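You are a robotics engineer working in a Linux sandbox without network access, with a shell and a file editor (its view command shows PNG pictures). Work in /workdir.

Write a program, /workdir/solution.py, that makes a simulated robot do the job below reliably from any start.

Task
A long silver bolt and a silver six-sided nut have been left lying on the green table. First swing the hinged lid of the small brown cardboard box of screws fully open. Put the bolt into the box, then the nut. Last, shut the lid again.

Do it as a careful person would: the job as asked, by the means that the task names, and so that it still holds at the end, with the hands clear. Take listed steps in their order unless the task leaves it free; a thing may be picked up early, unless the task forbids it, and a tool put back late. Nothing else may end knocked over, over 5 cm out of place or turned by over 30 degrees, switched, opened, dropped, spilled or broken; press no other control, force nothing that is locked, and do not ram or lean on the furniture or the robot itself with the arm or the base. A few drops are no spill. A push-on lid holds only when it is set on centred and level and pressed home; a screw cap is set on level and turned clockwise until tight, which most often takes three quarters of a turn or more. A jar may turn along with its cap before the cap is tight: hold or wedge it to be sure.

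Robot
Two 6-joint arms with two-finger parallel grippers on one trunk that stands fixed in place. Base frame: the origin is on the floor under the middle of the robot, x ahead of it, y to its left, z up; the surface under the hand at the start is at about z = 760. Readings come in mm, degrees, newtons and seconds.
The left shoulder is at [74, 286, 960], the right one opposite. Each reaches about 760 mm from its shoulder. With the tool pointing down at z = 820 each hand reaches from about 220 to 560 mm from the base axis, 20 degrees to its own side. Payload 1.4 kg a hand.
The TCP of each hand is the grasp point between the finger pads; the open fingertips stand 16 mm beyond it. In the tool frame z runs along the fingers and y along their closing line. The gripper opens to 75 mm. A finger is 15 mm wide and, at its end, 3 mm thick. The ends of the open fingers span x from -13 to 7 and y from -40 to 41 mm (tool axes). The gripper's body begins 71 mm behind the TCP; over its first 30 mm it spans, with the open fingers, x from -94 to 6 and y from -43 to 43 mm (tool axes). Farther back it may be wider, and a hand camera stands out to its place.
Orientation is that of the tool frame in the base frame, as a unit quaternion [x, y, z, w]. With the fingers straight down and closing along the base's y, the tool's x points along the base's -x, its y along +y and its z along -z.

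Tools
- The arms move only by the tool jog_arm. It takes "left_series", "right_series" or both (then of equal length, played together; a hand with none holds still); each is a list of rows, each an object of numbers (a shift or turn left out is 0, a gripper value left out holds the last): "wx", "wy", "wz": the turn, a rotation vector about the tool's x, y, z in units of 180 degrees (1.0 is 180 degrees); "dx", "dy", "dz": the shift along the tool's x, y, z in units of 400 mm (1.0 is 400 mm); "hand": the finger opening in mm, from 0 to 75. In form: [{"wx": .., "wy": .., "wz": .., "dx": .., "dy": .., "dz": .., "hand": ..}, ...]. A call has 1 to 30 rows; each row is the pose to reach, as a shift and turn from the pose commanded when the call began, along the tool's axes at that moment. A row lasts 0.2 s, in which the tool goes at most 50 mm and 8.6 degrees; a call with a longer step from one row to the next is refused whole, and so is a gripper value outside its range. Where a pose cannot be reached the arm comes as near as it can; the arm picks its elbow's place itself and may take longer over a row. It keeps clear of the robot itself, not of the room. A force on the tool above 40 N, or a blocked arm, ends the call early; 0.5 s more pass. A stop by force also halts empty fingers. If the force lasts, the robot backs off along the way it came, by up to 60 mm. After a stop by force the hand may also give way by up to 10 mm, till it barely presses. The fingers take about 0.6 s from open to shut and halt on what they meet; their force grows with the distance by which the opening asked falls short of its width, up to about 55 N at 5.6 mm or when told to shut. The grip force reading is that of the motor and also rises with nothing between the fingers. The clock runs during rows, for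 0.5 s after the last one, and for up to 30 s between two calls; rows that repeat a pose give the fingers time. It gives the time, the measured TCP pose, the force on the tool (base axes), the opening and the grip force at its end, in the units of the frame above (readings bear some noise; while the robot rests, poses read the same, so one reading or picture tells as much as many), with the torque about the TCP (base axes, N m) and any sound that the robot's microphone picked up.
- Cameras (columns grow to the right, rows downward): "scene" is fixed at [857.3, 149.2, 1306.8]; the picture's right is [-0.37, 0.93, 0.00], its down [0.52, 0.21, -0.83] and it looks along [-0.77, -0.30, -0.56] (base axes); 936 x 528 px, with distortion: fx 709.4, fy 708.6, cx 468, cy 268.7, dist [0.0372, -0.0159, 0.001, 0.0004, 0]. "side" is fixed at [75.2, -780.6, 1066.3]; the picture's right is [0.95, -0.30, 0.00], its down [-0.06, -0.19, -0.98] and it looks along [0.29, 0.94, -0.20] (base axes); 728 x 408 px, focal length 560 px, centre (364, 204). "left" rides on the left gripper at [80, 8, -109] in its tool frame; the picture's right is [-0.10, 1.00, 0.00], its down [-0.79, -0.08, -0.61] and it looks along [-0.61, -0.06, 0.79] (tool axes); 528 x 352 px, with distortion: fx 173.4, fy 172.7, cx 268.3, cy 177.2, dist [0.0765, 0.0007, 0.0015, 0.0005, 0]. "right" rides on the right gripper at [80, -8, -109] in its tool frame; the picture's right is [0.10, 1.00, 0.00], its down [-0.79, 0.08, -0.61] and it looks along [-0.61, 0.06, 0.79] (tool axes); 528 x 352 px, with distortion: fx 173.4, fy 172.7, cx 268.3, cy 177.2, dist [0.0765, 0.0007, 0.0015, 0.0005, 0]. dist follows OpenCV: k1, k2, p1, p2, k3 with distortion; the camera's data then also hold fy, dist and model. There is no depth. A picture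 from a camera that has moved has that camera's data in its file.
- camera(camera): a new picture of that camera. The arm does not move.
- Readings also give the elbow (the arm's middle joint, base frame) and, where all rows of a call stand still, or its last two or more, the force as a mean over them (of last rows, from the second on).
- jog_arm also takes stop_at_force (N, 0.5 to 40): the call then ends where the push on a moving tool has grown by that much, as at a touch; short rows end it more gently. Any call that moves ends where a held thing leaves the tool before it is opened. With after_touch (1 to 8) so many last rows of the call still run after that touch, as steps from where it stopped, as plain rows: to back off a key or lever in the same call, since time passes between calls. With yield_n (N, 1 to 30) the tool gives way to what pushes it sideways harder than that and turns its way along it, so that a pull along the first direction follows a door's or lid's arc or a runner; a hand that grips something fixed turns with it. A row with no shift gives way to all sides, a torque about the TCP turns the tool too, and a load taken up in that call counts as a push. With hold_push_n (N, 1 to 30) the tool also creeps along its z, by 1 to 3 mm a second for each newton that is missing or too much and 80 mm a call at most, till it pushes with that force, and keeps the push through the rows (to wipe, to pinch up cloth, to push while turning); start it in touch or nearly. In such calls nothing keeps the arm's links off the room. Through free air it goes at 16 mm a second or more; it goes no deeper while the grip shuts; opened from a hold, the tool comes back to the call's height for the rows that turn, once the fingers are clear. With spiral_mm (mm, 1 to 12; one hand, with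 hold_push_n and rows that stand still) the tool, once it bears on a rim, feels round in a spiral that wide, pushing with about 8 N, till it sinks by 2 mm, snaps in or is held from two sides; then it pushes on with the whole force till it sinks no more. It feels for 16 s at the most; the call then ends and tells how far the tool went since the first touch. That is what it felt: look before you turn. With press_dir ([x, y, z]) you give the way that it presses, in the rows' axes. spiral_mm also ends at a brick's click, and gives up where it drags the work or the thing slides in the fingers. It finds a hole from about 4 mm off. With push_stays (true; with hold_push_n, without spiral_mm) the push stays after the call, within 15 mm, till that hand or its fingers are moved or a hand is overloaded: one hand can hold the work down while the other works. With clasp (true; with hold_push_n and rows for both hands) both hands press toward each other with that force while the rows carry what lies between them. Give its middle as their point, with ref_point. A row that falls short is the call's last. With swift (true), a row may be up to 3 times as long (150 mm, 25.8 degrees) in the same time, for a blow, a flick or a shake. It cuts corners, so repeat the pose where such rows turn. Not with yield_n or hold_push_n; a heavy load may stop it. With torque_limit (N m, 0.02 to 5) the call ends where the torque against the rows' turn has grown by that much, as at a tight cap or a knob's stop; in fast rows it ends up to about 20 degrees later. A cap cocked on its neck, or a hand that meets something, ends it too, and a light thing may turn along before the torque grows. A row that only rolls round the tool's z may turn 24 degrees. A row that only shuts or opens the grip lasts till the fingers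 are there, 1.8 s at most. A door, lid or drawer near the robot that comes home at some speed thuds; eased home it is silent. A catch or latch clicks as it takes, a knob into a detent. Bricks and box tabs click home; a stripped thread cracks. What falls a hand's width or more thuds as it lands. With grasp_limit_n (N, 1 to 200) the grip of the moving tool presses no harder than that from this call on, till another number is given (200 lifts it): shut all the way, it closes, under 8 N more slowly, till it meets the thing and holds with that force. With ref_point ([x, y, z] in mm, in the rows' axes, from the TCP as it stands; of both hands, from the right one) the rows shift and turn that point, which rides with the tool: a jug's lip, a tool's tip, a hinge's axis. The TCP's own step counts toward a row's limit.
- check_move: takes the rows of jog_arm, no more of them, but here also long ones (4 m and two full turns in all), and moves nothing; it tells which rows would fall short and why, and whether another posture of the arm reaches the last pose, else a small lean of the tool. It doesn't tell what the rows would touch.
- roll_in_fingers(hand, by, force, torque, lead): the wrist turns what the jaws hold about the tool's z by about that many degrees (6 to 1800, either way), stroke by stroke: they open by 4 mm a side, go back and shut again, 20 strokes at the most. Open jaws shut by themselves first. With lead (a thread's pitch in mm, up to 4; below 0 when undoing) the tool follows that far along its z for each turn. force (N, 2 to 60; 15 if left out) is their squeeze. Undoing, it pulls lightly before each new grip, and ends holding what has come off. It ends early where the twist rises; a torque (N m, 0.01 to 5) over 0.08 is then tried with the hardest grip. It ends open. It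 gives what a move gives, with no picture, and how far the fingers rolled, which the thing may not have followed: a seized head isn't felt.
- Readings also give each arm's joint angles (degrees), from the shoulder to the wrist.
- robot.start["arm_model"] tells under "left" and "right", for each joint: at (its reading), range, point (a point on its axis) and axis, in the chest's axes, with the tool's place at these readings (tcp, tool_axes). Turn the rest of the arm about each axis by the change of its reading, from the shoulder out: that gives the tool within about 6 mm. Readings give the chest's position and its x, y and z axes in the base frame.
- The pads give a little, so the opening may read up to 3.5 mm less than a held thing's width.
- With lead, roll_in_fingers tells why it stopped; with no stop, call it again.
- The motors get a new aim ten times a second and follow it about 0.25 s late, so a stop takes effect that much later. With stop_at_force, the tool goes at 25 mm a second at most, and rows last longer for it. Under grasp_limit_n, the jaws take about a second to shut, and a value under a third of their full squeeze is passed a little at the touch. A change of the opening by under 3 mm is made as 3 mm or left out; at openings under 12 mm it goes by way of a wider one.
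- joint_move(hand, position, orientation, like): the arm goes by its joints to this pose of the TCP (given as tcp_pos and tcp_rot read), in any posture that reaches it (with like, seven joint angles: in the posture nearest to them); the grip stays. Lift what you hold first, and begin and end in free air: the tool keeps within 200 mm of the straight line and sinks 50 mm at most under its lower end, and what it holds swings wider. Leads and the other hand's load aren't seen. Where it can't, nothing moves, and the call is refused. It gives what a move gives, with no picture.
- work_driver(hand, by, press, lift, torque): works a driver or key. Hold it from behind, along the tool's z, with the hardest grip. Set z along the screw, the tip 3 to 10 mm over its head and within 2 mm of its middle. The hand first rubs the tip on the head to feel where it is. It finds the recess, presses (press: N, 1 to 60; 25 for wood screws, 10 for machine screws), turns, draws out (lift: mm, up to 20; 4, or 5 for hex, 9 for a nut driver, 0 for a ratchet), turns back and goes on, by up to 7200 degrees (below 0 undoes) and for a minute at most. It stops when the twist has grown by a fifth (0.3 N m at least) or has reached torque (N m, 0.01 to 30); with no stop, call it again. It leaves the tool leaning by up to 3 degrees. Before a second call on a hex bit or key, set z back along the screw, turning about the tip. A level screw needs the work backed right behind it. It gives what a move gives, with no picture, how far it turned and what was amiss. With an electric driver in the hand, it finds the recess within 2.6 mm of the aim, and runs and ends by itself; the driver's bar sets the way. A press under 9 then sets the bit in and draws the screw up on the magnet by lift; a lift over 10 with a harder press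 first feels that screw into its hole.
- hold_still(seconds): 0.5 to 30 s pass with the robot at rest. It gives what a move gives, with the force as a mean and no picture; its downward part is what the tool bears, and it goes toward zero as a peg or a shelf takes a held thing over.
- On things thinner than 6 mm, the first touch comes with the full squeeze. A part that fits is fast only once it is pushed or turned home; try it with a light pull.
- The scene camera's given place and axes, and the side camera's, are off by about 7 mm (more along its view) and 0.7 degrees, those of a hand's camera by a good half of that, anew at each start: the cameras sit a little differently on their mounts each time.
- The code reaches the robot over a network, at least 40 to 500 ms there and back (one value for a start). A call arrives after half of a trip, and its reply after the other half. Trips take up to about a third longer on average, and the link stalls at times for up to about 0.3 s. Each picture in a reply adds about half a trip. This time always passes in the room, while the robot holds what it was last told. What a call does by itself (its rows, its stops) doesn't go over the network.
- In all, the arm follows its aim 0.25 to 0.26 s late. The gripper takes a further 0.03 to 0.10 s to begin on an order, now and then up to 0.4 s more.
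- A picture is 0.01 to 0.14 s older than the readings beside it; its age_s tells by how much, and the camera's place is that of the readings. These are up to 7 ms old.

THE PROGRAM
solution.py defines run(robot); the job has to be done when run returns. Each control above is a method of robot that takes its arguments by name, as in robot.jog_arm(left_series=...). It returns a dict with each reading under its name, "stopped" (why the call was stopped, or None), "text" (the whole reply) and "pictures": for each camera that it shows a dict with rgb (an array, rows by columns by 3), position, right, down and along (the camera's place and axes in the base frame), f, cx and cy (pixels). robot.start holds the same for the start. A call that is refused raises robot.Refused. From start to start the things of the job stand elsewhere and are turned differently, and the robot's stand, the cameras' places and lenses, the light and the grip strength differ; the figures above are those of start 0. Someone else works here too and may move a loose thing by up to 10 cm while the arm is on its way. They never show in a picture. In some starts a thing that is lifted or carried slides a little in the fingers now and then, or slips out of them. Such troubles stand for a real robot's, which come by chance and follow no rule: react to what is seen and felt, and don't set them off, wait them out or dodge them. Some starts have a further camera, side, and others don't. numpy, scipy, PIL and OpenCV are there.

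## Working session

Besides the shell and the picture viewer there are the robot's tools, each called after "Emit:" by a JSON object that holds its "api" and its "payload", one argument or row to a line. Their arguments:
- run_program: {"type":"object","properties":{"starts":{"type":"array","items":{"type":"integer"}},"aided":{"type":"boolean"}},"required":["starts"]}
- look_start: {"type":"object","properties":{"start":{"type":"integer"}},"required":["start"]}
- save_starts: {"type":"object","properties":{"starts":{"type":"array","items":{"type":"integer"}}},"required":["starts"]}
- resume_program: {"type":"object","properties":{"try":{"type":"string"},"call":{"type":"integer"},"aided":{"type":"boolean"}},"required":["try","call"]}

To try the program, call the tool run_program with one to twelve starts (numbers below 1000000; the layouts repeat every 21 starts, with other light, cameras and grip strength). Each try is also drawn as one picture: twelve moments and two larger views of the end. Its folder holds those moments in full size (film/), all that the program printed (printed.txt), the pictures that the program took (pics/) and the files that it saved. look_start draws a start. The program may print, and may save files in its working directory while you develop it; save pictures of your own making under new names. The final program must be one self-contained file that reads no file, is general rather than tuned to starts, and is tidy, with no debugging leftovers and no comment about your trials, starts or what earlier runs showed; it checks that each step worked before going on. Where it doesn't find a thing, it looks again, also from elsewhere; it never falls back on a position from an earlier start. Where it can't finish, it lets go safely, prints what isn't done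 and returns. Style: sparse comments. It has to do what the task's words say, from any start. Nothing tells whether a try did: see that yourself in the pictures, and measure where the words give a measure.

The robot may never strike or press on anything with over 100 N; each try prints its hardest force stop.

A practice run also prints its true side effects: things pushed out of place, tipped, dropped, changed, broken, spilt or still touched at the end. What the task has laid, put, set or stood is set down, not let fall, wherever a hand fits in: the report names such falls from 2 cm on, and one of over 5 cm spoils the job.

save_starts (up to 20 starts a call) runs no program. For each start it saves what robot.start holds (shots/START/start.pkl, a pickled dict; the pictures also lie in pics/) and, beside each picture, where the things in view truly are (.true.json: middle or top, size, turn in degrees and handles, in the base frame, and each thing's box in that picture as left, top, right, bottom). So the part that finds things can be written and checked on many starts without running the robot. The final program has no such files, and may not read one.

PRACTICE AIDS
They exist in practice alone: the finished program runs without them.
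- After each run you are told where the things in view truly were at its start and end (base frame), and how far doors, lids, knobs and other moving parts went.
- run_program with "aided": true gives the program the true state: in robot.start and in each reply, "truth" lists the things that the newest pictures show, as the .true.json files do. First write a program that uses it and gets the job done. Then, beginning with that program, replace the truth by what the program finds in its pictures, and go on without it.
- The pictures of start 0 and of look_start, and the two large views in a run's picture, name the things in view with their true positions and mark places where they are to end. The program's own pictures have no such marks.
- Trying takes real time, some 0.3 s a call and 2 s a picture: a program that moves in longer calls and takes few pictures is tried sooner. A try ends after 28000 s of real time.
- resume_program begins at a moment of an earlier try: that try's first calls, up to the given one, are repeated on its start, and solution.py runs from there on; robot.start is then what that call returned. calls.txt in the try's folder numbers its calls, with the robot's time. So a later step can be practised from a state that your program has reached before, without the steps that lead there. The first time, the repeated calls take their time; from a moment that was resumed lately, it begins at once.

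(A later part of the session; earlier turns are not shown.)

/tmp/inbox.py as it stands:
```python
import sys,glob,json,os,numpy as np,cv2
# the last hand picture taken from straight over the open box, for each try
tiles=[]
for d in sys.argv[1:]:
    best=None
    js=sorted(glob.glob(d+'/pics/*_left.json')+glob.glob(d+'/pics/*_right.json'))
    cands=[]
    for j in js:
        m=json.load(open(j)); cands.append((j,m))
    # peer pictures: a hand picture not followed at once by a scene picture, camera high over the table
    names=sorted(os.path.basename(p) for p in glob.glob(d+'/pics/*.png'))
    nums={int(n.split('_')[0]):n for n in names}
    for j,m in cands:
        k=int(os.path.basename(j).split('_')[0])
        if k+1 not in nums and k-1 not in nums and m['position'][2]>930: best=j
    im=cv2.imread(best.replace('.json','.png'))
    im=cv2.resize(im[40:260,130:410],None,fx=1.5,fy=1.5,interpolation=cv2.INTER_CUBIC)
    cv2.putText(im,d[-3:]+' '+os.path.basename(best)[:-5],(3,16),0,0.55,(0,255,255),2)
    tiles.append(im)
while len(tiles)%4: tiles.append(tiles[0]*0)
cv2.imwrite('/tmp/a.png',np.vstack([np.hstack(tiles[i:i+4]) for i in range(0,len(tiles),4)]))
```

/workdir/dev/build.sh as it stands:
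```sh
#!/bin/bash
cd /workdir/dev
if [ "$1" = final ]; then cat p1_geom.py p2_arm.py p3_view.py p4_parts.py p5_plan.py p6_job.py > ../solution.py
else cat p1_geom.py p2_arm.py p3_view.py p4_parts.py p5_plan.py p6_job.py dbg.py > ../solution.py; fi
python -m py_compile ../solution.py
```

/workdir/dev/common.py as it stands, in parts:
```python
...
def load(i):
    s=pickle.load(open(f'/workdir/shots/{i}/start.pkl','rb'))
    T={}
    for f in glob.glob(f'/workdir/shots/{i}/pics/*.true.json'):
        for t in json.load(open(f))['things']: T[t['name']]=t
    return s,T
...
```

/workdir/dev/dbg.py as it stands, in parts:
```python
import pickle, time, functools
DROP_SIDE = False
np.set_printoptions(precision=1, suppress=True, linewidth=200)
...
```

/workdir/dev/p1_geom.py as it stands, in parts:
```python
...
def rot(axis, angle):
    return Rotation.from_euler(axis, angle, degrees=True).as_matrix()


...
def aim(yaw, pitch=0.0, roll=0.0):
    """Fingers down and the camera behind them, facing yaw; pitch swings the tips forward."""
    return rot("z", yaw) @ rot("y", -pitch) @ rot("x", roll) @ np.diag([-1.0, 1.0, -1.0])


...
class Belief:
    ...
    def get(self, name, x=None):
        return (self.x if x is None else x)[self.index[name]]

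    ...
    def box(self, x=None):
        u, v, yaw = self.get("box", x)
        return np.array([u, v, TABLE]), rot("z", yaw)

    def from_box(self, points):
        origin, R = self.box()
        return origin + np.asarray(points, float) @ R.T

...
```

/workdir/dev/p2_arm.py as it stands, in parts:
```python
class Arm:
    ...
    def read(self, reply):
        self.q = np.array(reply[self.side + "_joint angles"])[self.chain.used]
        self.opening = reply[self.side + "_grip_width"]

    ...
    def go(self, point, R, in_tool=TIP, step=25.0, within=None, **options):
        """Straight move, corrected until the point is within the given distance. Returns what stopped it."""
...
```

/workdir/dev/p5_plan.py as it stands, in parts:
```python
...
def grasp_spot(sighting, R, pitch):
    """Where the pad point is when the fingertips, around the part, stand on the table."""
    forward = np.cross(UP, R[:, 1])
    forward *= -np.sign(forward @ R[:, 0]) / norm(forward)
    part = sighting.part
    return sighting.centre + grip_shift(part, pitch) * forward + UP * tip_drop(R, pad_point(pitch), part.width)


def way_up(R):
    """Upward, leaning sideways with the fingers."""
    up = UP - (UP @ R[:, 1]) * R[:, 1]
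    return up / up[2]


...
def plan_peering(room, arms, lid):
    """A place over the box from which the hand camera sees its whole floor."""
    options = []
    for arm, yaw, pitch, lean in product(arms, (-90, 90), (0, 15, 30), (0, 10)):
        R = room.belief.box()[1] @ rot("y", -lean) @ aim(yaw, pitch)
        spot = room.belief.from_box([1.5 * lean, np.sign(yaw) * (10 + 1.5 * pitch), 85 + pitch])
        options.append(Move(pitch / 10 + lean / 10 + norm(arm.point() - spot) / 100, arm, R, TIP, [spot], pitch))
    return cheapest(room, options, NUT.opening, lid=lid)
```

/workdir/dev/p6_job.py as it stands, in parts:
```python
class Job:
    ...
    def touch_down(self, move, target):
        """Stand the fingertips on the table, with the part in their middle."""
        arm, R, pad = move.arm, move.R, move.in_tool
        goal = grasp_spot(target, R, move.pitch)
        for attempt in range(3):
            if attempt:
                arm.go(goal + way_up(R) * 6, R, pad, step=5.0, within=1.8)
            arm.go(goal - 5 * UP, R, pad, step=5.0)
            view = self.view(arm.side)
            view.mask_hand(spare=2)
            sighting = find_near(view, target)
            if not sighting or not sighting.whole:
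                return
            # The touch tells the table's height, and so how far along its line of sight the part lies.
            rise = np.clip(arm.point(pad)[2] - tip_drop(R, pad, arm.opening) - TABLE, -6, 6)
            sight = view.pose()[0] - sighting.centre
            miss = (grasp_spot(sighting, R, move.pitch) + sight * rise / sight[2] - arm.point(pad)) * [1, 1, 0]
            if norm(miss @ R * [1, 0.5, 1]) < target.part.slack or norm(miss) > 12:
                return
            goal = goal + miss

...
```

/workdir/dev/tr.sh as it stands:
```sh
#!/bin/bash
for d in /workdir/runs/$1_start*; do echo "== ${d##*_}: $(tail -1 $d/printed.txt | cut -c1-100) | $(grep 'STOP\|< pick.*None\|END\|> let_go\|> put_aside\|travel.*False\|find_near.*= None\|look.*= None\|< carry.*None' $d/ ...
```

Emit:
{"api": "resume_program", "payload": {
  "try": "021_start221",
  "call": 51
}}

```text
start 221: the program ran to its end; ended at 103 s after 0 calls; force stops 1, the hardest at 40 N; side effects: none; picture: runs/027_start221/film.png
truly, at the start (base frame, mm): screw box lid middle [479.0, 0.0, 811.0], turned to -0.0 degrees (shut 0.0, open 115.0); spare bolt middle [492.0, 219.0, 769.0], turned 41.0 degrees; box of screws top [480.0, 0.0, 761.0], turned -90.0 degrees; spare nut middle [553.0, -113.0, 764.0], turned -91.0 degrees; box of screws middle [480.0, 0.0, 785.0], turned -90.0 degrees; gauge zero key middle [619.0, -200.0, 921.0], slid to -0.0 (shut 0.0, open 2.0); orange gauge lifter middle [638.0, -175.0, 828.0], slid to -0.0 (shut 0.0, open 20.0); small steel-top scale tare button middle [614.0, -80.0, 779.0], slid to -0.0 (shut 0.0, open 2.0); thickness gauge middle [675.0, -200.0, 855.0], turned -90.0 degrees
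truly, at the end (base frame, mm): screw box lid middle [479.0, 0.0, 811.0], turned to -0.0 degrees (shut 0.0, open 115.0); spare bolt middle [492.0, 219.0, 769.0], turned 41.0 degrees; box of screws top [480.0, 0.0, 761.0], turned -90.0 degrees; spare nut middle [573.0, -189.0, 764.0], turned -89.0 degrees; orange gauge lifter middle [638.0, -175.0, 828.0], slid to -0.0 (shut 0.0, open 20.0); thickness gauge middle [675.0, -200.0, 855.0], turned -90.0 degrees; small steel-top scale tare button middle [614.0, -80.0, 779.0], slid to -0.0 (shut 0.0, open 2.0); box of screws middle [480.0, 0.0, 785.0], turned -90.0 degrees; small steel-top scale middle [700.0, -25.0, 769.0], turned -90.0 degrees; blue tester clamp middle [714.0, -411.0, 816.0], turned to 61.9 degrees (shut 0.0, open 62.0); line breaker middle [917.0, -295.0, 820.0], turned to 22.0 degrees (shut -22.0, open 22.0); reject bin middle [950.0, -150.0, 790.0], turned -90.0 degrees; lot card middle [635.0, 460.0, 760.0], turned -97.0 degrees; recheck bin middle [950.0, 0.0, 790.0], turned -90.0 degrees; insulating tape strip middle [602.0, 565.0, 763.0], turned -90.0 degrees; battery cell middle [950.0, 0.0, 768.0], turned 0.0 degrees
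truly, parts that move: screw box lid turns from 0 (shut) to 115 (open) degrees: -0 at the start, -0 to -0 on the way, -0 at the end; gauge zero key slides from 0 (shut) to 2 (open) mm: -0 at the start, -0 to -0 on the way, -0 at the end; orange gauge lifter slides from 0 (shut) to 20 (open) mm: -0 at the start, -0 to -0 on the way, -0 at the end; small steel-top scale tare button slides from 0 (shut) to 2 (open) mm: -0 at the start, -0 to -0 on the way, -0 at the end; blue tester clamp turns from 0 (shut) to 62 (open) degrees: 61.9 at the start, 61.9 to 61.9 on the way, 61.9 at the end; line breaker turns from -22 (shut) to 22 (open) degrees: 22 at the start, 22 to 22 on the way, 22 at the end
['t: 103.3', 'right_tcp_pos: [559.7, -196.6, 775.2]', 'right_tcp_rot: [0.714, -0.696, 0.063, -0.046]', 'right_contact_force: [4.4, 2.5, 0.9]', 'right_ft_torque: [0.03, 0.08, -0.03]', 'right_grip_width: 33.8', 'right_grip_force: 0.0', 'right_joint angles: [17.7, 59.6, 0.0, 63.2, 49.2, 93.9, -73.9]', 'right_elbow: [296.0, -225.0, 1094.2]', "right joints allow a turn about the tool's z of: [200.0, -40.0]", 'stops so far: 1, the hardest at 40 N', 'stopped in row 2 (right hand): the force on the tool passed its limit at 40 N (the readings are from after the stop); the commanded pose is now the measured one']
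```

```bash
cd /workdir/dev; python - <<'E'
def rep(f,a,b):
    s=open(f).read(); assert s.count(a)==1,(f,a); open(f,'w').write(s.replace(a,b))
rep('p6_job.py','''        goal = grasp_spot(target, R, move.pitch)
        for attempt in range(3):
            if attempt:
                arm.go(goal + way_up(R) * 6, R, pad, step=5.0, within=1.8)
''','''        goal, rise = grasp_spot(target, R, move.pitch), 0.0
        for attempt in range(3):
            if attempt:
                arm.go(goal + way_up(R) * (7 + max(rise, 0)), R, pad, step=5.0, within=1.8)
''')
rep('p5_plan.py','''    for arm, yaw, pitch, lean in product(arms, (-90, 90), (0, 15, 30), (0, 10)):
        R = room.belief.box()[1] @ rot("y", -lean) @ aim(yaw, pitch)
        spot = room.belief.from_box([1.5 * lean, np.sign(yaw) * (10 + 1.5 * pitch), 85 + pitch])
''','''    for arm, yaw, (pitch, beyond), lean in product(arms, (-90, 90), ((0, 10), (15, 20), (25, 10)), (0, 10)):
        R = room.belief.box()[1] @ rot("y", -lean) @ aim(yaw, pitch)
        spot = room.belief.from_box([1.5 * lean, np.sign(yaw) * beyond, 85 + pitch])
''')
E
sed -i 's/^DROP_SIDE = False/DROP_SIDE = True/' dbg.py; ./build.sh; python - <<'E'
import json,glob
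for d in sorted(glob.glob('/workdir/shots/*'),key=lambda s:int(s.split('/')[-1])):
    n=int(d.split('/')[-1])
    if n>20: continue
    T={}
    for f in glob.glob(d+'/pics/*.true.json'):
        j=json.load(open(f)); j=j if isinstance(j,list) else j.get('things',j)
        for t in j:
            if isinstance(t,dict) and 'centre' in t: T[t['name']]=t['centre']
    print(n,[(k[:9],[round(x) for x in T[k][:2]]) for k in ('box of screws','spare bolt','spare nut') if k in T])
E
```

```text
0 [('box of sc', [430, -50]), ('spare bol', [322, 33]), ('spare nut', [328, -259])]
1 [('box of sc', [430, 50]), ('spare bol', [479, 240]), ('spare nut', [349, -95])]
2 [('box of sc', [480, 50]), ('spare bol', [388, 259]), ('spare nut', [427, -144])]
3 [('box of sc', [430, -50]), ('spare bol', [382, 127]), ('spare nut', [438, -221])]
4 [('box of sc', [430, 0]), ('spare bol', [350, 129]), ('spare nut', [426, -118])]
5 [('box of sc', [430, 50]), ('spare bol', [405, 154]), ('spare nut', [330, -108])]
6 [('box of sc', [430, 0]), ('spare bol', [511, 43]), ('spare nut', [467, -284])]
7 [('box of sc', [430, -50]), ('spare bol', [322, 43]), ('spare nut', [318, -245])]
8 [('box of sc', [430, 50]), ('spare bol', [495, 170]), ('spare nut', [318, 3])]
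9 [('box of sc', [430, 0]), ('spare bol', [467, 89]), ('spare nut', [404, -161])]
10 [('box of sc', [430, 0]), ('spare bol', [340, 130]), ('spare nut', [385, -242])]
11 [('box of sc', [480, 0]), ('spare bol', [492, 219]), ('spare nut', [553, -113])]
12 [('box of sc', [380, -50]), ('spare bol', [443, 107]), ('spare nut', [452, -131])]
13 [('box of sc', [430, 50]), ('spare bol', [401, 211]), ('spare nut', [491, -133])]
14 [('box of sc', [430, 0]), ('spare bol', [327, 64]), ('spare nut', [370, -107])]
15 [('box of sc', [430, -50]), ('spare bol', [330, 71]), ('spare nut', [381, -232])]
16 [('box of sc', [480, -50]), ('spare bol', [448, 67]), ('spare nut', [399, -212])]
17 [('box of sc', [430, -50]), ('spare bol', [366, 47]), ('spare nut', [390, -339])]
18 [('box of sc', [430, 0]), ('spare bol', [314, 111]), ('spare nut', [434, -83])]
19 [('box of sc', [430, 0]), ('spare bol', [324, 136]), ('spare nut', [412, -113])]
20 [('box of sc', [430, -50]), ('spare bol', [401, 61]), ('spare nut', [293, -242])]
```

Emit:
{"api": "run_program", "payload": {
  "starts": [222,223,224,225,226,227,228,229,230,233,242,247],
  "aided": true
}}

```text
start 222: the program ran to its end; ended at 231 s after 141 calls; force stops 0; side effects: none; picture: runs/028_start222/film.png
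truly, at the start (base frame, mm): screw box lid middle [379.0, -50.0, 811.0], turned to -0.0 degrees (shut 0.0, open 115.0); spare bolt middle [443.0, 107.0, 769.0], turned -153.0 degrees; spare nut middle [452.0, -131.0, 764.0], turned 129.0 degrees; box of screws middle [380.0, -50.0, 785.0], turned -90.0 degrees; gauge zero key middle [519.0, -250.0, 921.0], slid to -0.0 (shut 0.0, open 2.0); small steel-top scale tare button middle [514.0, -130.0, 779.0], slid to -0.0 (shut 0.0, open 2.0); orange gauge lifter middle [538.0, -225.0, 828.0], slid to -0.0 (shut 0.0, open 20.0); thickness gauge middle [575.0, -250.0, 855.0], turned -90.0 degrees; small steel-top scale middle [600.0, -75.0, 769.0], turned -90.0 degrees
truly, at the end (base frame, mm): screw box lid middle [379.0, -50.0, 811.0], turned to -0.0 degrees (shut 0.0, open 115.0); gauge zero key middle [519.0, -250.0, 921.0], slid to -0.0 (shut 0.0, open 2.0); orange gauge lifter middle [538.0, -225.0, 828.0], slid to -0.0 (shut 0.0, open 20.0); lot card middle [535.0, 410.0, 760.0], turned -97.0 degrees; thickness gauge middle [575.0, -250.0, 855.0], turned -90.0 degrees; box of screws middle [380.0, -50.0, 785.0], turned -90.0 degrees; small steel-top scale tare button middle [514.0, -130.0, 779.0], slid to -0.0 (shut 0.0, open 2.0); insulating tape strip middle [502.0, 515.0, 763.0], turned -90.0 degrees; tape liner plate middle [513.0, 538.0, 761.0], turned -90.0 degrees; insulating tape strip middle [502.0, 561.0, 763.0], turned -90.0 degrees; blue tester clamp middle [614.0, -461.0, 816.0], turned to 61.9 degrees (shut 0.0, open 62.0); tester power switch middle [637.0, -378.0, 801.0], turned to 22.0 degrees (shut -22.0, open 22.0); ink pad middle [664.0, 420.0, 767.0], turned -90.0 degrees; cell tray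 middle [655.0, 175.0, 766.0], turned -90.0 degrees; rubber stamp middle [615.0, 545.0, 799.0], turned -76.0 degrees; small steel-top scale middle [600.0, -75.0, 769.0], turned -90.0 degrees
truly, parts that move: screw box lid turns from 0 (shut) to 115 (open) degrees: -0 at the start, -0 to 117.1 on the way, -0 at the end; gauge zero key slides from 0 (shut) to 2 (open) mm: -0 at the start, -0 to -0 on the way, -0 at the end; small steel-top scale tare button slides from 0 (shut) to 2 (open) mm: -0 at the start, -0 to -0 on the way, -0 at the end; orange gauge lifter slides from 0 (shut) to 20 (open) mm: -0 at the start, -0 to -0 on the way, -0 at the end; blue tester clamp turns from 0 (shut) to 62 (open) degrees: 61.9 at the start, 61.9 to 61.9 on the way, 61.9 at the end; tester power switch turns from -22 (shut) to 22 (open) degrees: 22 at the start, 22 to 22 on the way, 22 at the end
Done: the bolt and the nut are in the box, and its lid is shut.

start 223: the program ran to its end; ended at 207 s after 97 calls; force stops 0; side effects: none; picture: runs/028_start223/film.png
truly, at the start (base frame, mm): screw box lid middle [429.0, 50.0, 811.0], turned to -0.0 degrees (shut 0.0, open 115.0); spare bolt middle [401.0, 211.0, 769.0], turned 156.0 degrees; spare nut middle [491.0, -133.0, 764.0], turned 2.0 degrees; box of screws middle [430.0, 50.0, 785.0], turned -90.0 degrees; gauge zero key middle [569.0, -150.0, 921.0], slid to -0.0 (shut 0.0, open 2.0); orange gauge lifter middle [588.0, -125.0, 828.0], slid to -0.0 (shut 0.0, open 20.0); small steel-top scale tare button middle [564.0, -30.0, 779.0], slid to -0.0 (shut 0.0, open 2.0); thickness gauge middle [625.0, -150.0, 855.0], turned -90.0 degrees; small steel-top scale middle [650.0,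 25.0, 769.0], turned -90.0 degrees
truly, at the end (base frame, mm): screw box lid middle [429.0, 50.0, 811.0], turned to -0.0 degrees (shut 0.0, open 115.0); gauge zero key middle [569.0, -150.0, 921.0], slid to -0.0 (shut 0.0, open 2.0); box of screws middle [430.0, 50.0, 785.0], turned -90.0 degrees; orange gauge lifter middle [588.0, -125.0, 828.0], slid to -0.0 (shut 0.0, open 20.0); blue tester clamp middle [664.0, -361.0, 816.0], turned to 61.9 degrees (shut 0.0, open 62.0); thickness gauge middle [625.0, -150.0, 855.0], turned -90.0 degrees; lot card middle [585.0, 510.0, 760.0], turned -97.0 degrees; small steel-top scale tare button middle [564.0, -30.0, 779.0], slid to -0.0 (shut 0.0, open 2.0); insulating tape strip middle [552.0, 615.0, 763.0], turned -90.0 degrees; cell tray middle [705.0, 275.0, 766.0], turned -90.0 degrees
truly, parts that move: screw box lid turns from 0 (shut) to 115 (open) degrees: -0 at the start, -0 to 117 on the way, -0 at the end; gauge zero key slides from 0 (shut) to 2 (open) mm: -0 at the start, -0 to -0 on the way, -0 at the end; orange gauge lifter slides from 0 (shut) to 20 (open) mm: -0 at the start, -0 to -0 on the way, -0 at the end; small steel-top scale tare button slides from 0 (shut) to 2 (open) mm: -0 at the start, -0 to -0 on the way, -0 at the end; blue tester clamp turns from 0 (shut) to 62 (open) degrees: 61.9 at the start, 61.9 to 61.9 on the way, 61.9 at the end; top pedestal drawer slides from 0 (shut) to 455 (open) mm: 0 at the start, 0 to 0 on the way, 0 at the end
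Done: the bolt and the nut are in the box, and its lid is shut.

start 224: the program ran to its end; ended at 195 s after 113 calls; force stops 0; side effects: none; picture: runs/028_start224/film.png
truly, at the start (base frame, mm): screw box lid middle [429.0, 0.0, 811.0], turned to -0.0 degrees (shut 0.0, open 115.0); spare bolt middle [327.0, 64.0, 769.0], turned 8.0 degrees; spare nut middle [370.0, -107.0, 764.0], turned 66.0 degrees; box of screws middle [430.0, 0.0, 785.0], turned -90.0 degrees; gauge zero key middle [569.0, -200.0, 921.0], slid to -0.0 (shut 0.0, open 2.0); orange gauge lifter middle [588.0, -175.0, 828.0], slid to -0.0 (shut 0.0, open 20.0); small steel-top scale tare button middle [564.0, -80.0, 779.0], slid to -0.0 (shut 0.0, open 2.0); thickness gauge middle [625.0, -200.0, 855.0], turned -90.0 degrees
truly, at the end (base frame, mm): screw box lid middle [429.0, 0.0, 811.0], turned to -0.0 degrees (shut 0.0, open 115.0); spare bolt middle [430.0, 13.0, 770.0], turned -90.0 degrees; spare nut middle [428.0, -35.0, 771.0], turned 31.0 degrees; gauge zero key middle [569.0, -200.0, 921.0], slid to -0.0 (shut 0.0, open 2.0); orange gauge lifter middle [588.0, -175.0, 828.0], slid to -0.0 (shut 0.0, open 20.0); lot card middle [585.0, 460.0, 760.0], turned -97.0 degrees; thickness gauge middle [625.0, -200.0, 855.0], turned -90.0 degrees; box of screws middle [430.0, 0.0, 785.0], turned -90.0 degrees; small steel-top scale tare button middle [564.0, -80.0, 779.0], slid to -0.0 (shut 0.0, open 2.0); insulating tape strip middle [552.0, 565.0, 763.0], turned -90.0 degrees; blue tester clamp middle [664.0, -411.0, 816.0], turned to 61.9 degrees (shut 0.0, open 62.0); tape liner plate middle [563.0, 588.0, 761.0], turned -90.0 degrees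; insulating tape strip middle [552.0, 611.0, 763.0], turned -90.0 degrees
truly, parts that move: screw box lid turns from 0 (shut) to 115 (open) degrees: -0 at the start, -0 to 117.4 on the way, -0 at the end; gauge zero key slides from 0 (shut) to 2 (open) mm: -0 at the start, -0 to -0 on the way, -0 at the end; orange gauge lifter slides from 0 (shut) to 20 (open) mm: -0 at the start, -0 to -0 on the way, -0 at the end; small steel-top scale tare button slides from 0 (shut) to 2 (open) mm: -0 at the start, -0 to -0 on the way, -0 at the end; blue tester clamp turns from 0 (shut) to 62 (open) degrees: 61.9 at the start, 61.9 to 61.9 on the way, 61.9 at the end
Done: the bolt and the nut are in the box, and its lid is shut.

start 225: the program ran to its end; ended at 171 s after 96 calls; force stops 0; side effects: none; picture: runs/028_start225/film.png
truly, at the start (base frame, mm): screw box lid middle [429.0, -50.0, 811.0], turned to -0.0 degrees (shut 0.0, open 115.0); spare bolt middle [330.0, 71.0, 769.0], turned -143.0 degrees; spare nut middle [381.0, -232.0, 764.0], turned -47.0 degrees; box of screws middle [430.0, -50.0, 785.0], turned -90.0 degrees; gauge zero key middle [569.0, -250.0, 921.0], slid to -0.0 (shut 0.0, open 2.0); orange gauge lifter middle [588.0, -225.0, 828.0], slid to -0.0 (shut 0.0, open 20.0); small steel-top scale tare button middle [564.0, -130.0, 779.0], slid to -0.0 (shut 0.0, open 2.0); thickness gauge middle [625.0, -250.0, 855.0], turned -90.0 degrees; small steel-top scale middle [650.0, -75.0, 769.0], turned -90.0 degrees
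truly, at the end (base frame, mm): screw box lid middle [430.0, -50.0, 811.0], turned to -0.0 degrees (shut 0.0, open 115.0); spare bolt middle [431.0, -39.0, 770.0], turned -92.0 degrees; spare nut middle [430.0, -83.0, 772.0], turned -27.0 degrees; gauge zero key middle [569.0, -250.0, 921.0], slid to -0.0 (shut 0.0, open 2.0); orange gauge lifter middle [588.0, -225.0, 828.0], slid to -0.0 (shut 0.0, open 20.0); box of screws middle [431.0, -50.0, 785.0], turned -90.0 degrees; lot card middle [585.0, 410.0, 760.0], turned -97.0 degrees; thickness gauge middle [625.0, -250.0, 855.0], turned -90.0 degrees; small steel-top scale tare button middle [564.0, -130.0, 779.0], slid to -0.0 (shut 0.0, open 2.0); insulating tape strip middle [552.0, 515.0, 763.0], turned -90.0 degrees; tape liner plate middle [563.0, 538.0, 761.0], turned -90.0 degrees; insulating tape strip middle [552.0, 561.0, 763.0], turned -90.0 degrees; blue tester clamp middle [664.0, -461.0, 816.0], turned to 61.9 degrees (shut 0.0, open 62.0)
truly, parts that move: screw box lid turns from 0 (shut) to 115 (open) degrees: -0 at the start, -0 to 115 on the way, -0 at the end; gauge zero key slides from 0 (shut) to 2 (open) mm: -0 at the start, -0 to -0 on the way, -0 at the end; orange gauge lifter slides from 0 (shut) to 20 (open) mm: -0 at the start, -0 to -0 on the way, -0 at the end; small steel-top scale tare button slides from 0 (shut) to 2 (open) mm: -0 at the start, -0 to -0 on the way, -0 at the end; blue tester clamp turns from 0 (shut) to 62 (open) degrees: 61.9 at the start, 61.9 to 61.9 on the way, 61.9 at the end
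Done: the bolt and the nut are in the box, and its lid is shut.

start 226: the program ran to its end; ended at 206 s after 105 calls; force stops 0; side effects: none; picture: runs/028_start226/film.png
truly, at the start (base frame, mm): screw box lid middle [479.0, -50.0, 811.0], turned to -0.0 degrees (shut 0.0, open 115.0); spare bolt middle [448.0, 67.0, 769.0], turned -66.0 degrees; spare nut middle [399.0, -212.0, 764.0], turned -152.0 degrees; box of screws middle [480.0, -50.0, 785.0], turned -90.0 degrees; gauge zero key middle [619.0, -250.0, 921.0], slid to -0.0 (shut 0.0, open 2.0); orange gauge lifter middle [638.0, -225.0, 828.0], slid to -0.0 (shut 0.0, open 20.0); small steel-top scale tare button middle [614.0, -130.0, 779.0], slid to -0.0 (shut 0.0, open 2.0); thickness gauge middle [675.0, -250.0, 855.0], turned -90.0 degrees
truly, at the end (base frame, mm): screw box lid middle [479.0, -50.0, 811.0], turned to -0.0 degrees (shut 0.0, open 115.0); spare bolt middle [481.0, -35.0, 770.0], turned -96.0 degrees; spare nut middle [480.0, -82.0, 772.0], turned -150.0 degrees; gauge zero key middle [619.0, -250.0, 921.0], slid to -0.0 (shut 0.0, open 2.0); orange gauge lifter middle [638.0, -225.0, 828.0], slid to -0.0 (shut 0.0, open 20.0); box of screws middle [480.0, -50.0, 785.0], turned -90.0 degrees; lot card middle [635.0, 410.0, 760.0], turned -97.0 degrees; small steel-top scale tare button middle [614.0, -130.0, 779.0], slid to -0.0 (shut 0.0, open 2.0); thickness gauge middle [675.0, -250.0, 855.0], turned -90.0 degrees; insulating tape strip middle [602.0, 515.0, 763.0], turned -90.0 degrees; tape liner plate middle [613.0, 538.0, 761.0], turned -90.0 degrees; insulating tape strip middle [602.0, 561.0, 763.0], turned -90.0 degrees; blue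 tester clamp middle [714.0, -461.0, 816.0], turned to 61.9 degrees (shut 0.0, open 62.0)
truly, parts that move: screw box lid turns from 0 (shut) to 115 (open) degrees: -0 at the start, -0 to 114.5 on the way, -0 at the end; gauge zero key slides from 0 (shut) to 2 (open) mm: -0 at the start, -0 to -0 on the way, -0 at the end; orange gauge lifter slides from 0 (shut) to 20 (open) mm: -0 at the start, -0 to -0 on the way, -0 at the end; small steel-top scale tare button slides from 0 (shut) to 2 (open) mm: -0 at the start, -0 to -0 on the way, -0 at the end; blue tester clamp turns from 0 (shut) to 62 (open) degrees: 61.9 at the start, 61.9 to 61.9 on the way, 61.9 at the end
Done: the bolt and the nut are in the box, and its lid is shut.

start 227: the program ran to its end; ended at 160 s after 100 calls; force stops 0; side effects: none; picture: runs/028_start227/film.png
truly, at the start (base frame, mm): screw box lid middle [429.0, -50.0, 811.0], turned to -0.0 degrees (shut 0.0, open 115.0); spare bolt middle [366.0, 47.0, 769.0], turned -3.0 degrees; box of screws top [430.0, -50.0, 761.0], turned -90.0 degrees; spare nut middle [390.0, -339.0, 764.0], turned 9.0 degrees; gauge zero key middle [569.0, -250.0, 921.0], slid to -0.0 (shut 0.0, open 2.0); box of screws middle [430.0, -50.0, 785.0], turned -90.0 degrees; orange gauge lifter middle [588.0, -225.0, 828.0], slid to -0.0 (shut 0.0, open 20.0); small steel-top scale tare button middle [564.0, -130.0, 779.0], slid to -0.0 (shut 0.0, open 2.0); thickness gauge middle [625.0, -250.0, 855.0], turned -90.0 degrees
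truly, at the end (base frame, mm): screw box lid middle [429.0, -50.0, 811.0], turned to -0.0 degrees (shut 0.0, open 115.0); box of screws top [430.0, -50.0, 761.0], turned -90.0 degrees; gauge zero key middle [569.0, -250.0, 921.0], slid to -0.0 (shut 0.0, open 2.0); orange gauge lifter middle [588.0, -225.0, 828.0], slid to -0.0 (shut 0.0, open 20.0); box of screws middle [430.0, -50.0, 785.0], turned -90.0 degrees; lot card middle [585.0, 410.0, 760.0], turned -97.0 degrees; thickness gauge middle [625.0, -250.0, 855.0], turned -90.0 degrees; small steel-top scale tare button middle [564.0, -130.0, 779.0], slid to -0.0 (shut 0.0, open 2.0); insulating tape strip middle [552.0, 515.0, 763.0], turned -90.0 degrees; tape liner plate middle [563.0, 538.0, 761.0], turned -90.0 degrees; insulating tape strip middle [552.0, 561.0, 763.0], turned -90.0 degrees; blue tester clamp middle [664.0, -461.0, 816.0], turned to 61.9 degrees (shut 0.0, open 62.0)
truly, parts that move: screw box lid turns from 0 (shut) to 115 (open) degrees: -0 at the start, -0 to 116.2 on the way, -0 at the end; gauge zero key slides from 0 (shut) to 2 (open) mm: -0 at the start, -0 to -0 on the way, -0 at the end; orange gauge lifter slides from 0 (shut) to 20 (open) mm: -0 at the start, -0 to -0 on the way, -0 at the end; small steel-top scale tare button slides from 0 (shut) to 2 (open) mm: -0 at the start, -0 to -0 on the way, -0 at the end; blue tester clamp turns from 0 (shut) to 62 (open) degrees: 61.9 at the start, 61.9 to 61.9 on the way, 61.9 at the end
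Done: the bolt and the nut are in the box, and its lid is shut.

start 228: the program ran to its end; ended at 175 s after 102 calls; force stops 0; side effects: none; picture: runs/028_start228/film.png
truly, at the start (base frame, mm): screw box lid middle [429.0, 0.0, 811.0], turned to -0.0 degrees (shut 0.0, open 115.0); spare bolt middle [314.0, 111.0, 769.0], turned 122.0 degrees; spare nut middle [434.0, -83.0, 764.0], turned -67.0 degrees; box of screws middle [430.0, 0.0, 785.0], turned -90.0 degrees; gauge zero key middle [569.0, -200.0, 921.0], slid to -0.0 (shut 0.0, open 2.0); small steel-top scale tare button middle [564.0, -80.0, 779.0], slid to -0.0 (shut 0.0, open 2.0); orange gauge lifter middle [588.0, -175.0, 828.0], slid to -0.0 (shut 0.0, open 20.0); thickness gauge middle [625.0, -200.0, 855.0], turned -90.0 degrees
truly, at the end (base frame, mm): screw box lid middle [429.0, 0.0, 811.0], turned to -0.0 degrees (shut 0.0, open 115.0); orange gauge lifter middle [588.0, -175.0, 828.0], slid to -0.0 (shut 0.0, open 20.0); lot card middle [585.0, 460.0, 760.0], turned -97.0 degrees; thickness gauge middle [625.0, -200.0, 855.0], turned -90.0 degrees; box of screws middle [430.0, 0.0, 785.0], turned -90.0 degrees; blue tester clamp middle [664.0, -411.0, 816.0], turned to 61.9 degrees (shut 0.0, open 62.0); insulating tape strip middle [552.0, 565.0, 763.0], turned -90.0 degrees; small steel-top scale tare button middle [564.0, -80.0, 779.0], slid to -0.0 (shut 0.0, open 2.0); tape liner plate middle [563.0, 588.0, 761.0], turned -90.0 degrees; insulating tape strip middle [552.0, 611.0, 763.0], turned -90.0 degrees; cell tray middle [705.0, 225.0, 766.0], turned -90.0 degrees
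truly, parts that move: screw box lid turns from 0 (shut) to 115 (open) degrees: -0 at the start, -0 to 115.1 on the way, -0 at the end; gauge zero key slides from 0 (shut) to 2 (open) mm: -0 at the start, -0 to -0 on the way, -0 at the end; small steel-top scale tare button slides from 0 (shut) to 2 (open) mm: -0 at the start, -0 to -0 on the way, -0 at the end; orange gauge lifter slides from 0 (shut) to 20 (open) mm: -0 at the start, -0 to -0 on the way, -0 at the end; blue tester clamp turns from 0 (shut) to 62 (open) degrees: 61.9 at the start, 61.9 to 61.9 on the way, 61.9 at the end
Done: the bolt and the nut are in the box, and its lid is shut.

start 229: the program ran to its end; ended at 172 s after 100 calls; force stops 0; side effects: none; picture: runs/028_start229/film.png
truly, at the start (base frame, mm): screw box lid middle [429.0, 0.0, 811.0], turned to -0.0 degrees (shut 0.0, open 115.0); spare bolt middle [324.0, 136.0, 769.0], turned -3.0 degrees; spare nut middle [412.0, -113.0, 764.0], turned 121.0 degrees; gauge zero key middle [569.0, -200.0, 921.0], slid to -0.0 (shut 0.0, open 2.0); box of screws middle [430.0, 0.0, 785.0], turned -90.0 degrees; orange gauge lifter middle [588.0, -175.0, 828.0], slid to -0.0 (shut 0.0, open 20.0); small steel-top scale tare button middle [564.0, -80.0, 779.0], slid to -0.0 (shut 0.0, open 2.0); thickness gauge middle [625.0, -200.0, 855.0], turned -90.0 degrees; small steel-top scale middle [650.0, -25.0, 769.0], turned -90.0 degrees
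truly, at the end (base frame, mm): screw box lid middle [429.0, 0.0, 811.0], turned to -0.0 degrees (shut 0.0, open 115.0); spare bolt middle [429.0, 13.0, 770.0], turned -91.0 degrees; spare nut middle [431.0, -34.0, 771.0], turned -149.0 degrees; gauge zero key middle [569.0, -200.0, 921.0], slid to -0.0 (shut 0.0, open 2.0); orange gauge lifter middle [588.0, -175.0, 828.0], slid to -0.0 (shut 0.0, open 20.0); thickness gauge middle [625.0, -200.0, 855.0], turned -90.0 degrees; lot card middle [585.0, 460.0, 760.0], turned -97.0 degrees; box of screws middle [430.0, 0.0, 785.0], turned -90.0 degrees; blue tester clamp middle [664.0, -411.0, 816.0], turned to 61.9 degrees (shut 0.0, open 62.0); small steel-top scale tare button middle [564.0, -80.0, 779.0], slid to -0.0 (shut 0.0, open 2.0); insulating tape strip middle [552.0, 565.0, 763.0], turned -90.0 degrees; tape liner plate middle [563.0, 588.0, 761.0], turned -90.0 degrees; insulating tape strip middle [552.0, 611.0, 763.0], turned -90.0 degrees
truly, parts that move: screw box lid turns from 0 (shut) to 115 (open) degrees: -0 at the start, -0 to 119.3 on the way, -0 at the end; gauge zero key slides from 0 (shut) to 2 (open) mm: -0 at the start, -0 to -0 on the way, -0 at the end; orange gauge lifter slides from 0 (shut) to 20 (open) mm: -0 at the start, -0 to -0 on the way, -0 at the end; small steel-top scale tare button slides from 0 (shut) to 2 (open) mm: -0 at the start, -0 to -0 on the way, -0 at the end; blue tester clamp turns from 0 (shut) to 62 (open) degrees: 61.9 at the start, 61.9 to 61.9 on the way, 61.9 at the end
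Done: the bolt and the nut are in the box, and its lid is shut.

start 230: the program ran to its end; ended at 172 s after 104 calls; force stops 0; side effects: none; picture: runs/028_start230/film.png
truly, at the start (base frame, mm): screw box lid middle [429.0, -50.0, 811.0], turned to -0.0 degrees (shut 0.0, open 115.0); spare bolt middle [401.0, 61.0, 769.0], turned -38.0 degrees; spare nut middle [293.0, -242.0, 764.0], turned 146.0 degrees; box of screws middle [430.0, -50.0, 785.0], turned -90.0 degrees; gauge zero key middle [569.0, -250.0, 921.0], slid to -0.0 (shut 0.0, open 2.0); orange gauge lifter middle [588.0, -225.0, 828.0], slid to -0.0 (shut 0.0, open 20.0); small steel-top scale tare button middle [564.0, -130.0, 779.0], slid to -0.0 (shut 0.0, open 2.0); thickness gauge middle [625.0, -250.0, 855.0], turned -90.0 degrees
truly, at the end (base frame, mm): screw box lid middle [429.0, -50.0, 811.0], turned to -0.0 degrees (shut 0.0, open 115.0); gauge zero key middle [569.0, -250.0, 921.0], slid to -0.0 (shut 0.0, open 2.0); orange gauge lifter middle [588.0, -225.0, 828.0], slid to -0.0 (shut 0.0, open 20.0); box of screws middle [430.0, -50.0, 785.0], turned -90.0 degrees; thickness gauge middle [625.0, -250.0, 855.0], turned -90.0 degrees; lot card middle [585.0, 410.0, 760.0], turned -97.0 degrees; small steel-top scale tare button middle [564.0, -130.0, 779.0], slid to -0.0 (shut 0.0, open 2.0); insulating tape strip middle [552.0, 515.0, 763.0], turned -90.0 degrees; tape liner plate middle [563.0, 538.0, 761.0], turned -90.0 degrees; insulating tape strip middle [552.0, 561.0, 763.0], turned -90.0 degrees; blue tester clamp middle [664.0, -461.0, 816.0], turned to 61.9 degrees (shut 0.0, open 62.0); tester power switch middle [687.0,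 -378.0, 801.0], turned to 22.0 degrees (shut -22.0, open 22.0)
truly, parts that move: screw box lid turns from 0 (shut) to 115 (open) degrees: -0 at the start, -0 to 116.6 on the way, -0 at the end; gauge zero key slides from 0 (shut) to 2 (open) mm: -0 at the start, -0 to -0 on the way, -0 at the end; orange gauge lifter slides from 0 (shut) to 20 (open) mm: -0 at the start, -0 to -0 on the way, -0 at the end; small steel-top scale tare button slides from 0 (shut) to 2 (open) mm: -0 at the start, -0 to -0 on the way, -0 at the end; blue tester clamp turns from 0 (shut) to 62 (open) degrees: 61.9 at the start, 61.9 to 61.9 on the way, 61.9 at the end; tester power switch turns from -22 (shut) to 22 (open) degrees: 22 at the start, 22 to 22 on the way, 22 at the end
Done: the bolt and the nut are in the box, and its lid is shut.

start 233: the program ran to its end; ended at 206 s after 103 calls; force stops 0; side effects: none; picture: runs/028_start233/film.png
truly, at the start (base frame, mm): screw box lid middle [479.0, 50.0, 811.0], turned to -0.0 degrees (shut 0.0, open 115.0); spare bolt middle [388.0, 259.0, 769.0], turned -40.0 degrees; spare nut middle [427.0, -144.0, 764.0], turned 170.0 degrees; box of screws middle [480.0, 50.0, 785.0], turned -90.0 degrees; gauge zero key middle [619.0, -150.0, 921.0], slid to -0.0 (shut 0.0, open 2.0); small steel-top scale tare button middle [614.0, -30.0, 779.0], slid to -0.0 (shut 0.0, open 2.0); orange gauge lifter middle [638.0, -125.0, 828.0], slid to -0.0 (shut 0.0, open 20.0)
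truly, at the end (base frame, mm): screw box lid middle [479.0, 50.0, 811.0], turned to -0.0 degrees (shut 0.0, open 115.0); gauge zero key middle [619.0, -150.0, 921.0], slid to -0.0 (shut 0.0, open 2.0); box of screws middle [480.0, 50.0, 785.0], turned -90.0 degrees; orange gauge lifter middle [638.0, -125.0, 828.0], slid to -0.0 (shut 0.0, open 20.0); battery cell middle [326.0, -728.0, 862.0], turned -89.0 degrees; lot card middle [635.0, 510.0, 760.0], turned -97.0 degrees; thickness gauge middle [675.0, -150.0, 855.0], turned -90.0 degrees; blue tester clamp middle [714.0, -361.0, 816.0], turned to 61.9 degrees (shut 0.0, open 62.0); battery cell middle [425.0, -725.0, 862.0], turned -88.0 degrees
truly, parts that move: screw box lid turns from 0 (shut) to 115 (open) degrees: -0 at the start, -0 to 116.8 on the way, -0 at the end; gauge zero key slides from 0 (shut) to 2 (open) mm: -0 at the start, -0 to -0 on the way, -0 at the end; small steel-top scale tare button slides from 0 (shut) to 2 (open) mm: -0 at the start, -0 to -0 on the way, -0 at the end; orange gauge lifter slides from 0 (shut) to 20 (open) mm: -0 at the start, -0 to -0 on the way, -0 at the end; blue tester clamp turns from 0 (shut) to 62 (open) degrees: 61.9 at the start, 61.9 to 61.9 on the way, 61.9 at the end; top pedestal drawer slides from 0 (shut) to 455 (open) mm: 0 at the start, 0 to 0 on the way, 0 at the end
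Done: the bolt and the nut are in the box, and its lid is shut.

start 242: the program ran to its end; ended at 227 s after 114 calls; force stops 0; side effects: none; picture: runs/028_start242/film.png
truly, at the start (base frame, mm): screw box lid middle [479.0, 0.0, 811.0], turned to -0.0 degrees (shut 0.0, open 115.0); spare bolt middle [492.0, 219.0, 769.0], turned 41.0 degrees; spare nut middle [553.0, -113.0, 764.0], turned -91.0 degrees; box of screws middle [480.0, 0.0, 785.0], turned -90.0 degrees; gauge zero key middle [619.0, -200.0, 921.0], slid to -0.0 (shut 0.0, open 2.0); orange gauge lifter middle [638.0, -175.0, 828.0], slid to -0.0 (shut 0.0, open 20.0); small steel-top scale tare button middle [614.0, -80.0, 779.0], slid to -0.0 (shut 0.0, open 2.0); thickness gauge middle [675.0, -200.0, 855.0], turned -90.0 degrees
truly, at the end (base frame, mm): screw box lid middle [479.0, 0.0, 811.0], turned to -0.0 degrees (shut 0.0, open 115.0); spare bolt middle [480.0, 11.0, 770.0], turned -92.0 degrees; spare nut middle [482.0, -33.0, 769.0], turned -94.0 degrees; gauge zero key middle [619.0, -200.0, 921.0], slid to -0.0 (shut 0.0, open 2.0); orange gauge lifter middle [638.0, -175.0, 828.0], slid to -0.0 (shut 0.0, open 20.0); box of screws middle [480.0, 0.0, 785.0], turned -90.0 degrees; lot card middle [635.0, 460.0, 760.0], turned -97.0 degrees; thickness gauge middle [675.0, -200.0, 855.0], turned -90.0 degrees; insulating tape strip middle [602.0, 565.0, 763.0], turned -90.0 degrees; small steel-top scale tare button middle [614.0, -80.0, 779.0], slid to -0.0 (shut 0.0, open 2.0); blue tester clamp middle [714.0, -411.0, 816.0], turned to 61.9 degrees (shut 0.0, open 62.0)
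truly, parts that move: screw box lid turns from 0 (shut) to 115 (open) degrees: -0 at the start, -0 to 116.1 on the way, -0 at the end; gauge zero key slides from 0 (shut) to 2 (open) mm: -0 at the start, -0 to -0 on the way, -0 at the end; orange gauge lifter slides from 0 (shut) to 20 (open) mm: -0 at the start, -0 to -0 on the way, -0 at the end; small steel-top scale tare button slides from 0 (shut) to 2 (open) mm: -0 at the start, -0 to -0 on the way, -0 at the end; blue tester clamp turns from 0 (shut) to 62 (open) degrees: 61.9 at the start, 61.9 to 61.9 on the way, 61.9 at the end; tester power switch turns from -22 (shut) to 22 (open) degrees: 22 at the start, 22 to 22 on the way, 22 at the end; line breaker turns from -22 (shut) to 22 (open) degrees: 22 at the start, 22 to 22 on the way, 22 at the end; top pedestal drawer slides from 0 (shut) to 455 (open) mm: 0 at the start, 0 to 0 on the way, 0 at the end
Done: the bolt and the nut are in the box, and its lid is shut.

start 247: the program ran to its end; ended at 234 s after 125 calls; force stops 0; side effects: none; picture: runs/028_start247/film.png
truly, at the start (base frame, mm): screw box lid middle [479.0, -50.0, 811.0], turned to -0.0 degrees (shut 0.0, open 115.0); spare bolt middle [448.0, 67.0, 769.0], turned -66.0 degrees; box of screws top [480.0, -50.0, 761.0], turned -90.0 degrees; spare nut middle [399.0, -212.0, 764.0], turned -152.0 degrees; box of screws middle [480.0, -50.0, 785.0], turned -90.0 degrees; gauge zero key middle [619.0, -250.0, 921.0], slid to -0.0 (shut 0.0, open 2.0); small steel-top scale tare button middle [614.0, -130.0, 779.0], slid to -0.0 (shut 0.0, open 2.0); orange gauge lifter middle [638.0, -225.0, 828.0], slid to -0.0 (shut 0.0, open 20.0); thickness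 gauge middle [675.0, -250.0, 855.0], turned -90.0 degrees
truly, at the end (base frame, mm): screw box lid middle [479.0, -50.0, 811.0], turned to -0.0 degrees (shut 0.0, open 115.0); spare bolt middle [480.0, -45.0, 768.0], turned -83.0 degrees; box of screws top [480.0, -50.0, 761.0], turned -90.0 degrees; spare nut middle [478.0, -85.0, 768.0], turned -146.0 degrees; gauge zero key middle [619.0, -250.0, 921.0], slid to -0.0 (shut 0.0, open 2.0); orange gauge lifter middle [638.0, -225.0, 828.0], slid to -0.0 (shut 0.0, open 20.0); box of screws middle [480.0, -50.0, 785.0], turned -90.0 degrees; small steel-top scale tare button middle [614.0, -130.0, 779.0], slid to -0.0 (shut 0.0, open 2.0); lot card middle [635.0, 410.0, 760.0], turned -97.0 degrees; thickness gauge middle [675.0, -250.0, 855.0], turned -90.0 degrees; insulating tape strip middle [602.0, 515.0, 763.0], turned -90.0 degrees; tape liner plate middle [613.0, 538.0, 761.0], turned -90.0 degrees; insulating tape strip middle [602.0, 561.0, 763.0], turned -90.0 degrees; blue tester clamp middle [714.0, -461.0, 816.0], turned to 61.9 degrees (shut 0.0, open 62.0)
truly, parts that move: screw box lid turns from 0 (shut) to 115 (open) degrees: -0 at the start, -0 to 116.6 on the way, -0 at the end; gauge zero key slides from 0 (shut) to 2 (open) mm: -0 at the start, -0 to -0 on the way, -0 at the end; small steel-top scale tare button slides from 0 (shut) to 2 (open) mm: -0 at the start, -0 to -0 on the way, -0 at the end; orange gauge lifter slides from 0 (shut) to 20 (open) mm: -0 at the start, -0 to -0 on the way, -0 at the end; tester power switch turns from -22 (shut) to 22 (open) degrees: 22 at the start, 22 to 22 on the way, 22 at the end; blue tester clamp turns from 0 (shut) to 62 (open) degrees: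 61.9 at the start, 61.9 to 61.9 on the way, 61.9 at the end
Done: the bolt and the nut are in the box, and its lid is shut.
```

```bash
cd /workdir/dev; ./tr.sh 028 | cut -c1-420; grep -h "peer" ../runs/028_start*/trace.txt | awk '{print $5,$7}' | sort | uniq -c; python /tmp/inbox.py ../runs/028_start2*; ./build.sh final
```

```text
== start222: Done: the bolt and the nut are in the box, and its lid is shut. | #21 > put_aside nut Move(3.7 right yaw 12 pitch 15 roll 0)|#26 > let_go |#141 END worst screw 16.0 [('bolt', [381.0, -41.0, 770.0], 89.0, 0), ('nut', [379.0, -86.0, 769.0], -152.0, 25)]| lifts 1 lowers 1
== start223: Done: the bolt and the nut are in the box, and its lid is shut. | #97 END worst screw 18.0 [('bolt', [430.0, 63.0, 770.0], 91.0, 0), ('nut', [431.0, 17.0, 769.0], -34.0, 23)]| lifts 1 lowers 1
== start224: Done: the bolt and the nut are in the box, and its lid is shut. | #32 - find_near left bolt[323.7 62.5] yaw -170 w2.5 = None |#32 < pick = None |#113 END worst screw 7.0 [('bolt', [430.0, 13.0, 770.0], -90.0, 0), ('nut', [428.0, -35.0, 771.0], 31.0, 5)]| lifts 1 lowers 1
== start225: Done: the bolt and the nut are in the box, and its lid is shut. | #96 END worst screw 8.0 [('bolt', [431.0, -39.0, 770.0], -92.0, 0), ('nut', [430.0, -83.0, 772.0], -27.0, 13)]| lifts 1 lowers 1
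== start226: Done: the bolt and the nut are in the box, and its lid is shut. | #105 END worst screw 7.0 [('bolt', [481.0, -35.0, 770.0], -96.0, 0), ('nut', [480.0, -82.0, 772.0], -150.0, 14)]| lifts 1 lowers 1
== start227: Done: the bolt and the nut are in the box, and its lid is shut. | #100 END worst screw 24.0 [('bolt', [431.0, -43.0, 770.0], 90.0, 0), ('nut', [430.0, -82.0, 769.0], 31.0, 34)]| lifts 1 lowers 1
== start228: Done: the bolt and the nut are in the box, and its lid is shut. | #102 END worst screw 25.0 [('bolt', [430.0, 13.0, 770.0], 94.0, 0), ('nut', [428.0, -35.0, 768.0], 91.0, 22)]| lifts 1 lowers 1
== start229: Done: the bolt and the nut are in the box, and its lid is shut. | #100 END worst screw 19.0 [('bolt', [429.0, 13.0, 770.0], -91.0, 0), ('nut', [431.0, -34.0, 771.0], -149.0, 5)]| lifts 1 lowers 1
== start230: Done: the bolt and the nut are in the box, and its lid is shut. | #104 END worst screw 12.0 [('bolt', [434.0, -32.0, 770.0], -91.0, 60), ('nut', [429.0, -83.0, 772.0], 153.0, 13)]| lifts 1 lowers 1
== start233: Done: the bolt and the nut are in the box, and its lid is shut. | #103 END worst screw 26.0 [('bolt', [482.0, 62.0, 770.0], -86.0, 60), ('nut', [482.0, 18.0, 769.0], 147.0, 25)]| lifts 1 lowers 1
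== start242: Done: the bolt and the nut are in the box, and its lid is shut. | #13 < pick = None |#114 END worst screw 24.0 [('bolt', [480.0, 11.0, 770.0], -92.0, 0), ('nut', [482.0, -33.0, 769.0], -94.0, 25)]| lifts 1 lowers 1
== start247: Done: the bolt and the nut are in the box, and its lid is shut. | #46 STOPPED stopped in row 9 (right hand): the held thing left the tool; the commanded pose is now the measured one|#46 - travel right [ 31.6 50.6 59.5 59.6 76.1 -60. ] 0 = False |#48 > put_aside bolt Move(2.9 right yaw 114 pitch 15 roll -4)|#48 > let_go |#50 < carry_to_box = None |#125 END worst screw 38.0 [('bolt', [480.0, -45.0, 768.0],
     12 bolt True
      8 nut False
      4 nut True
```

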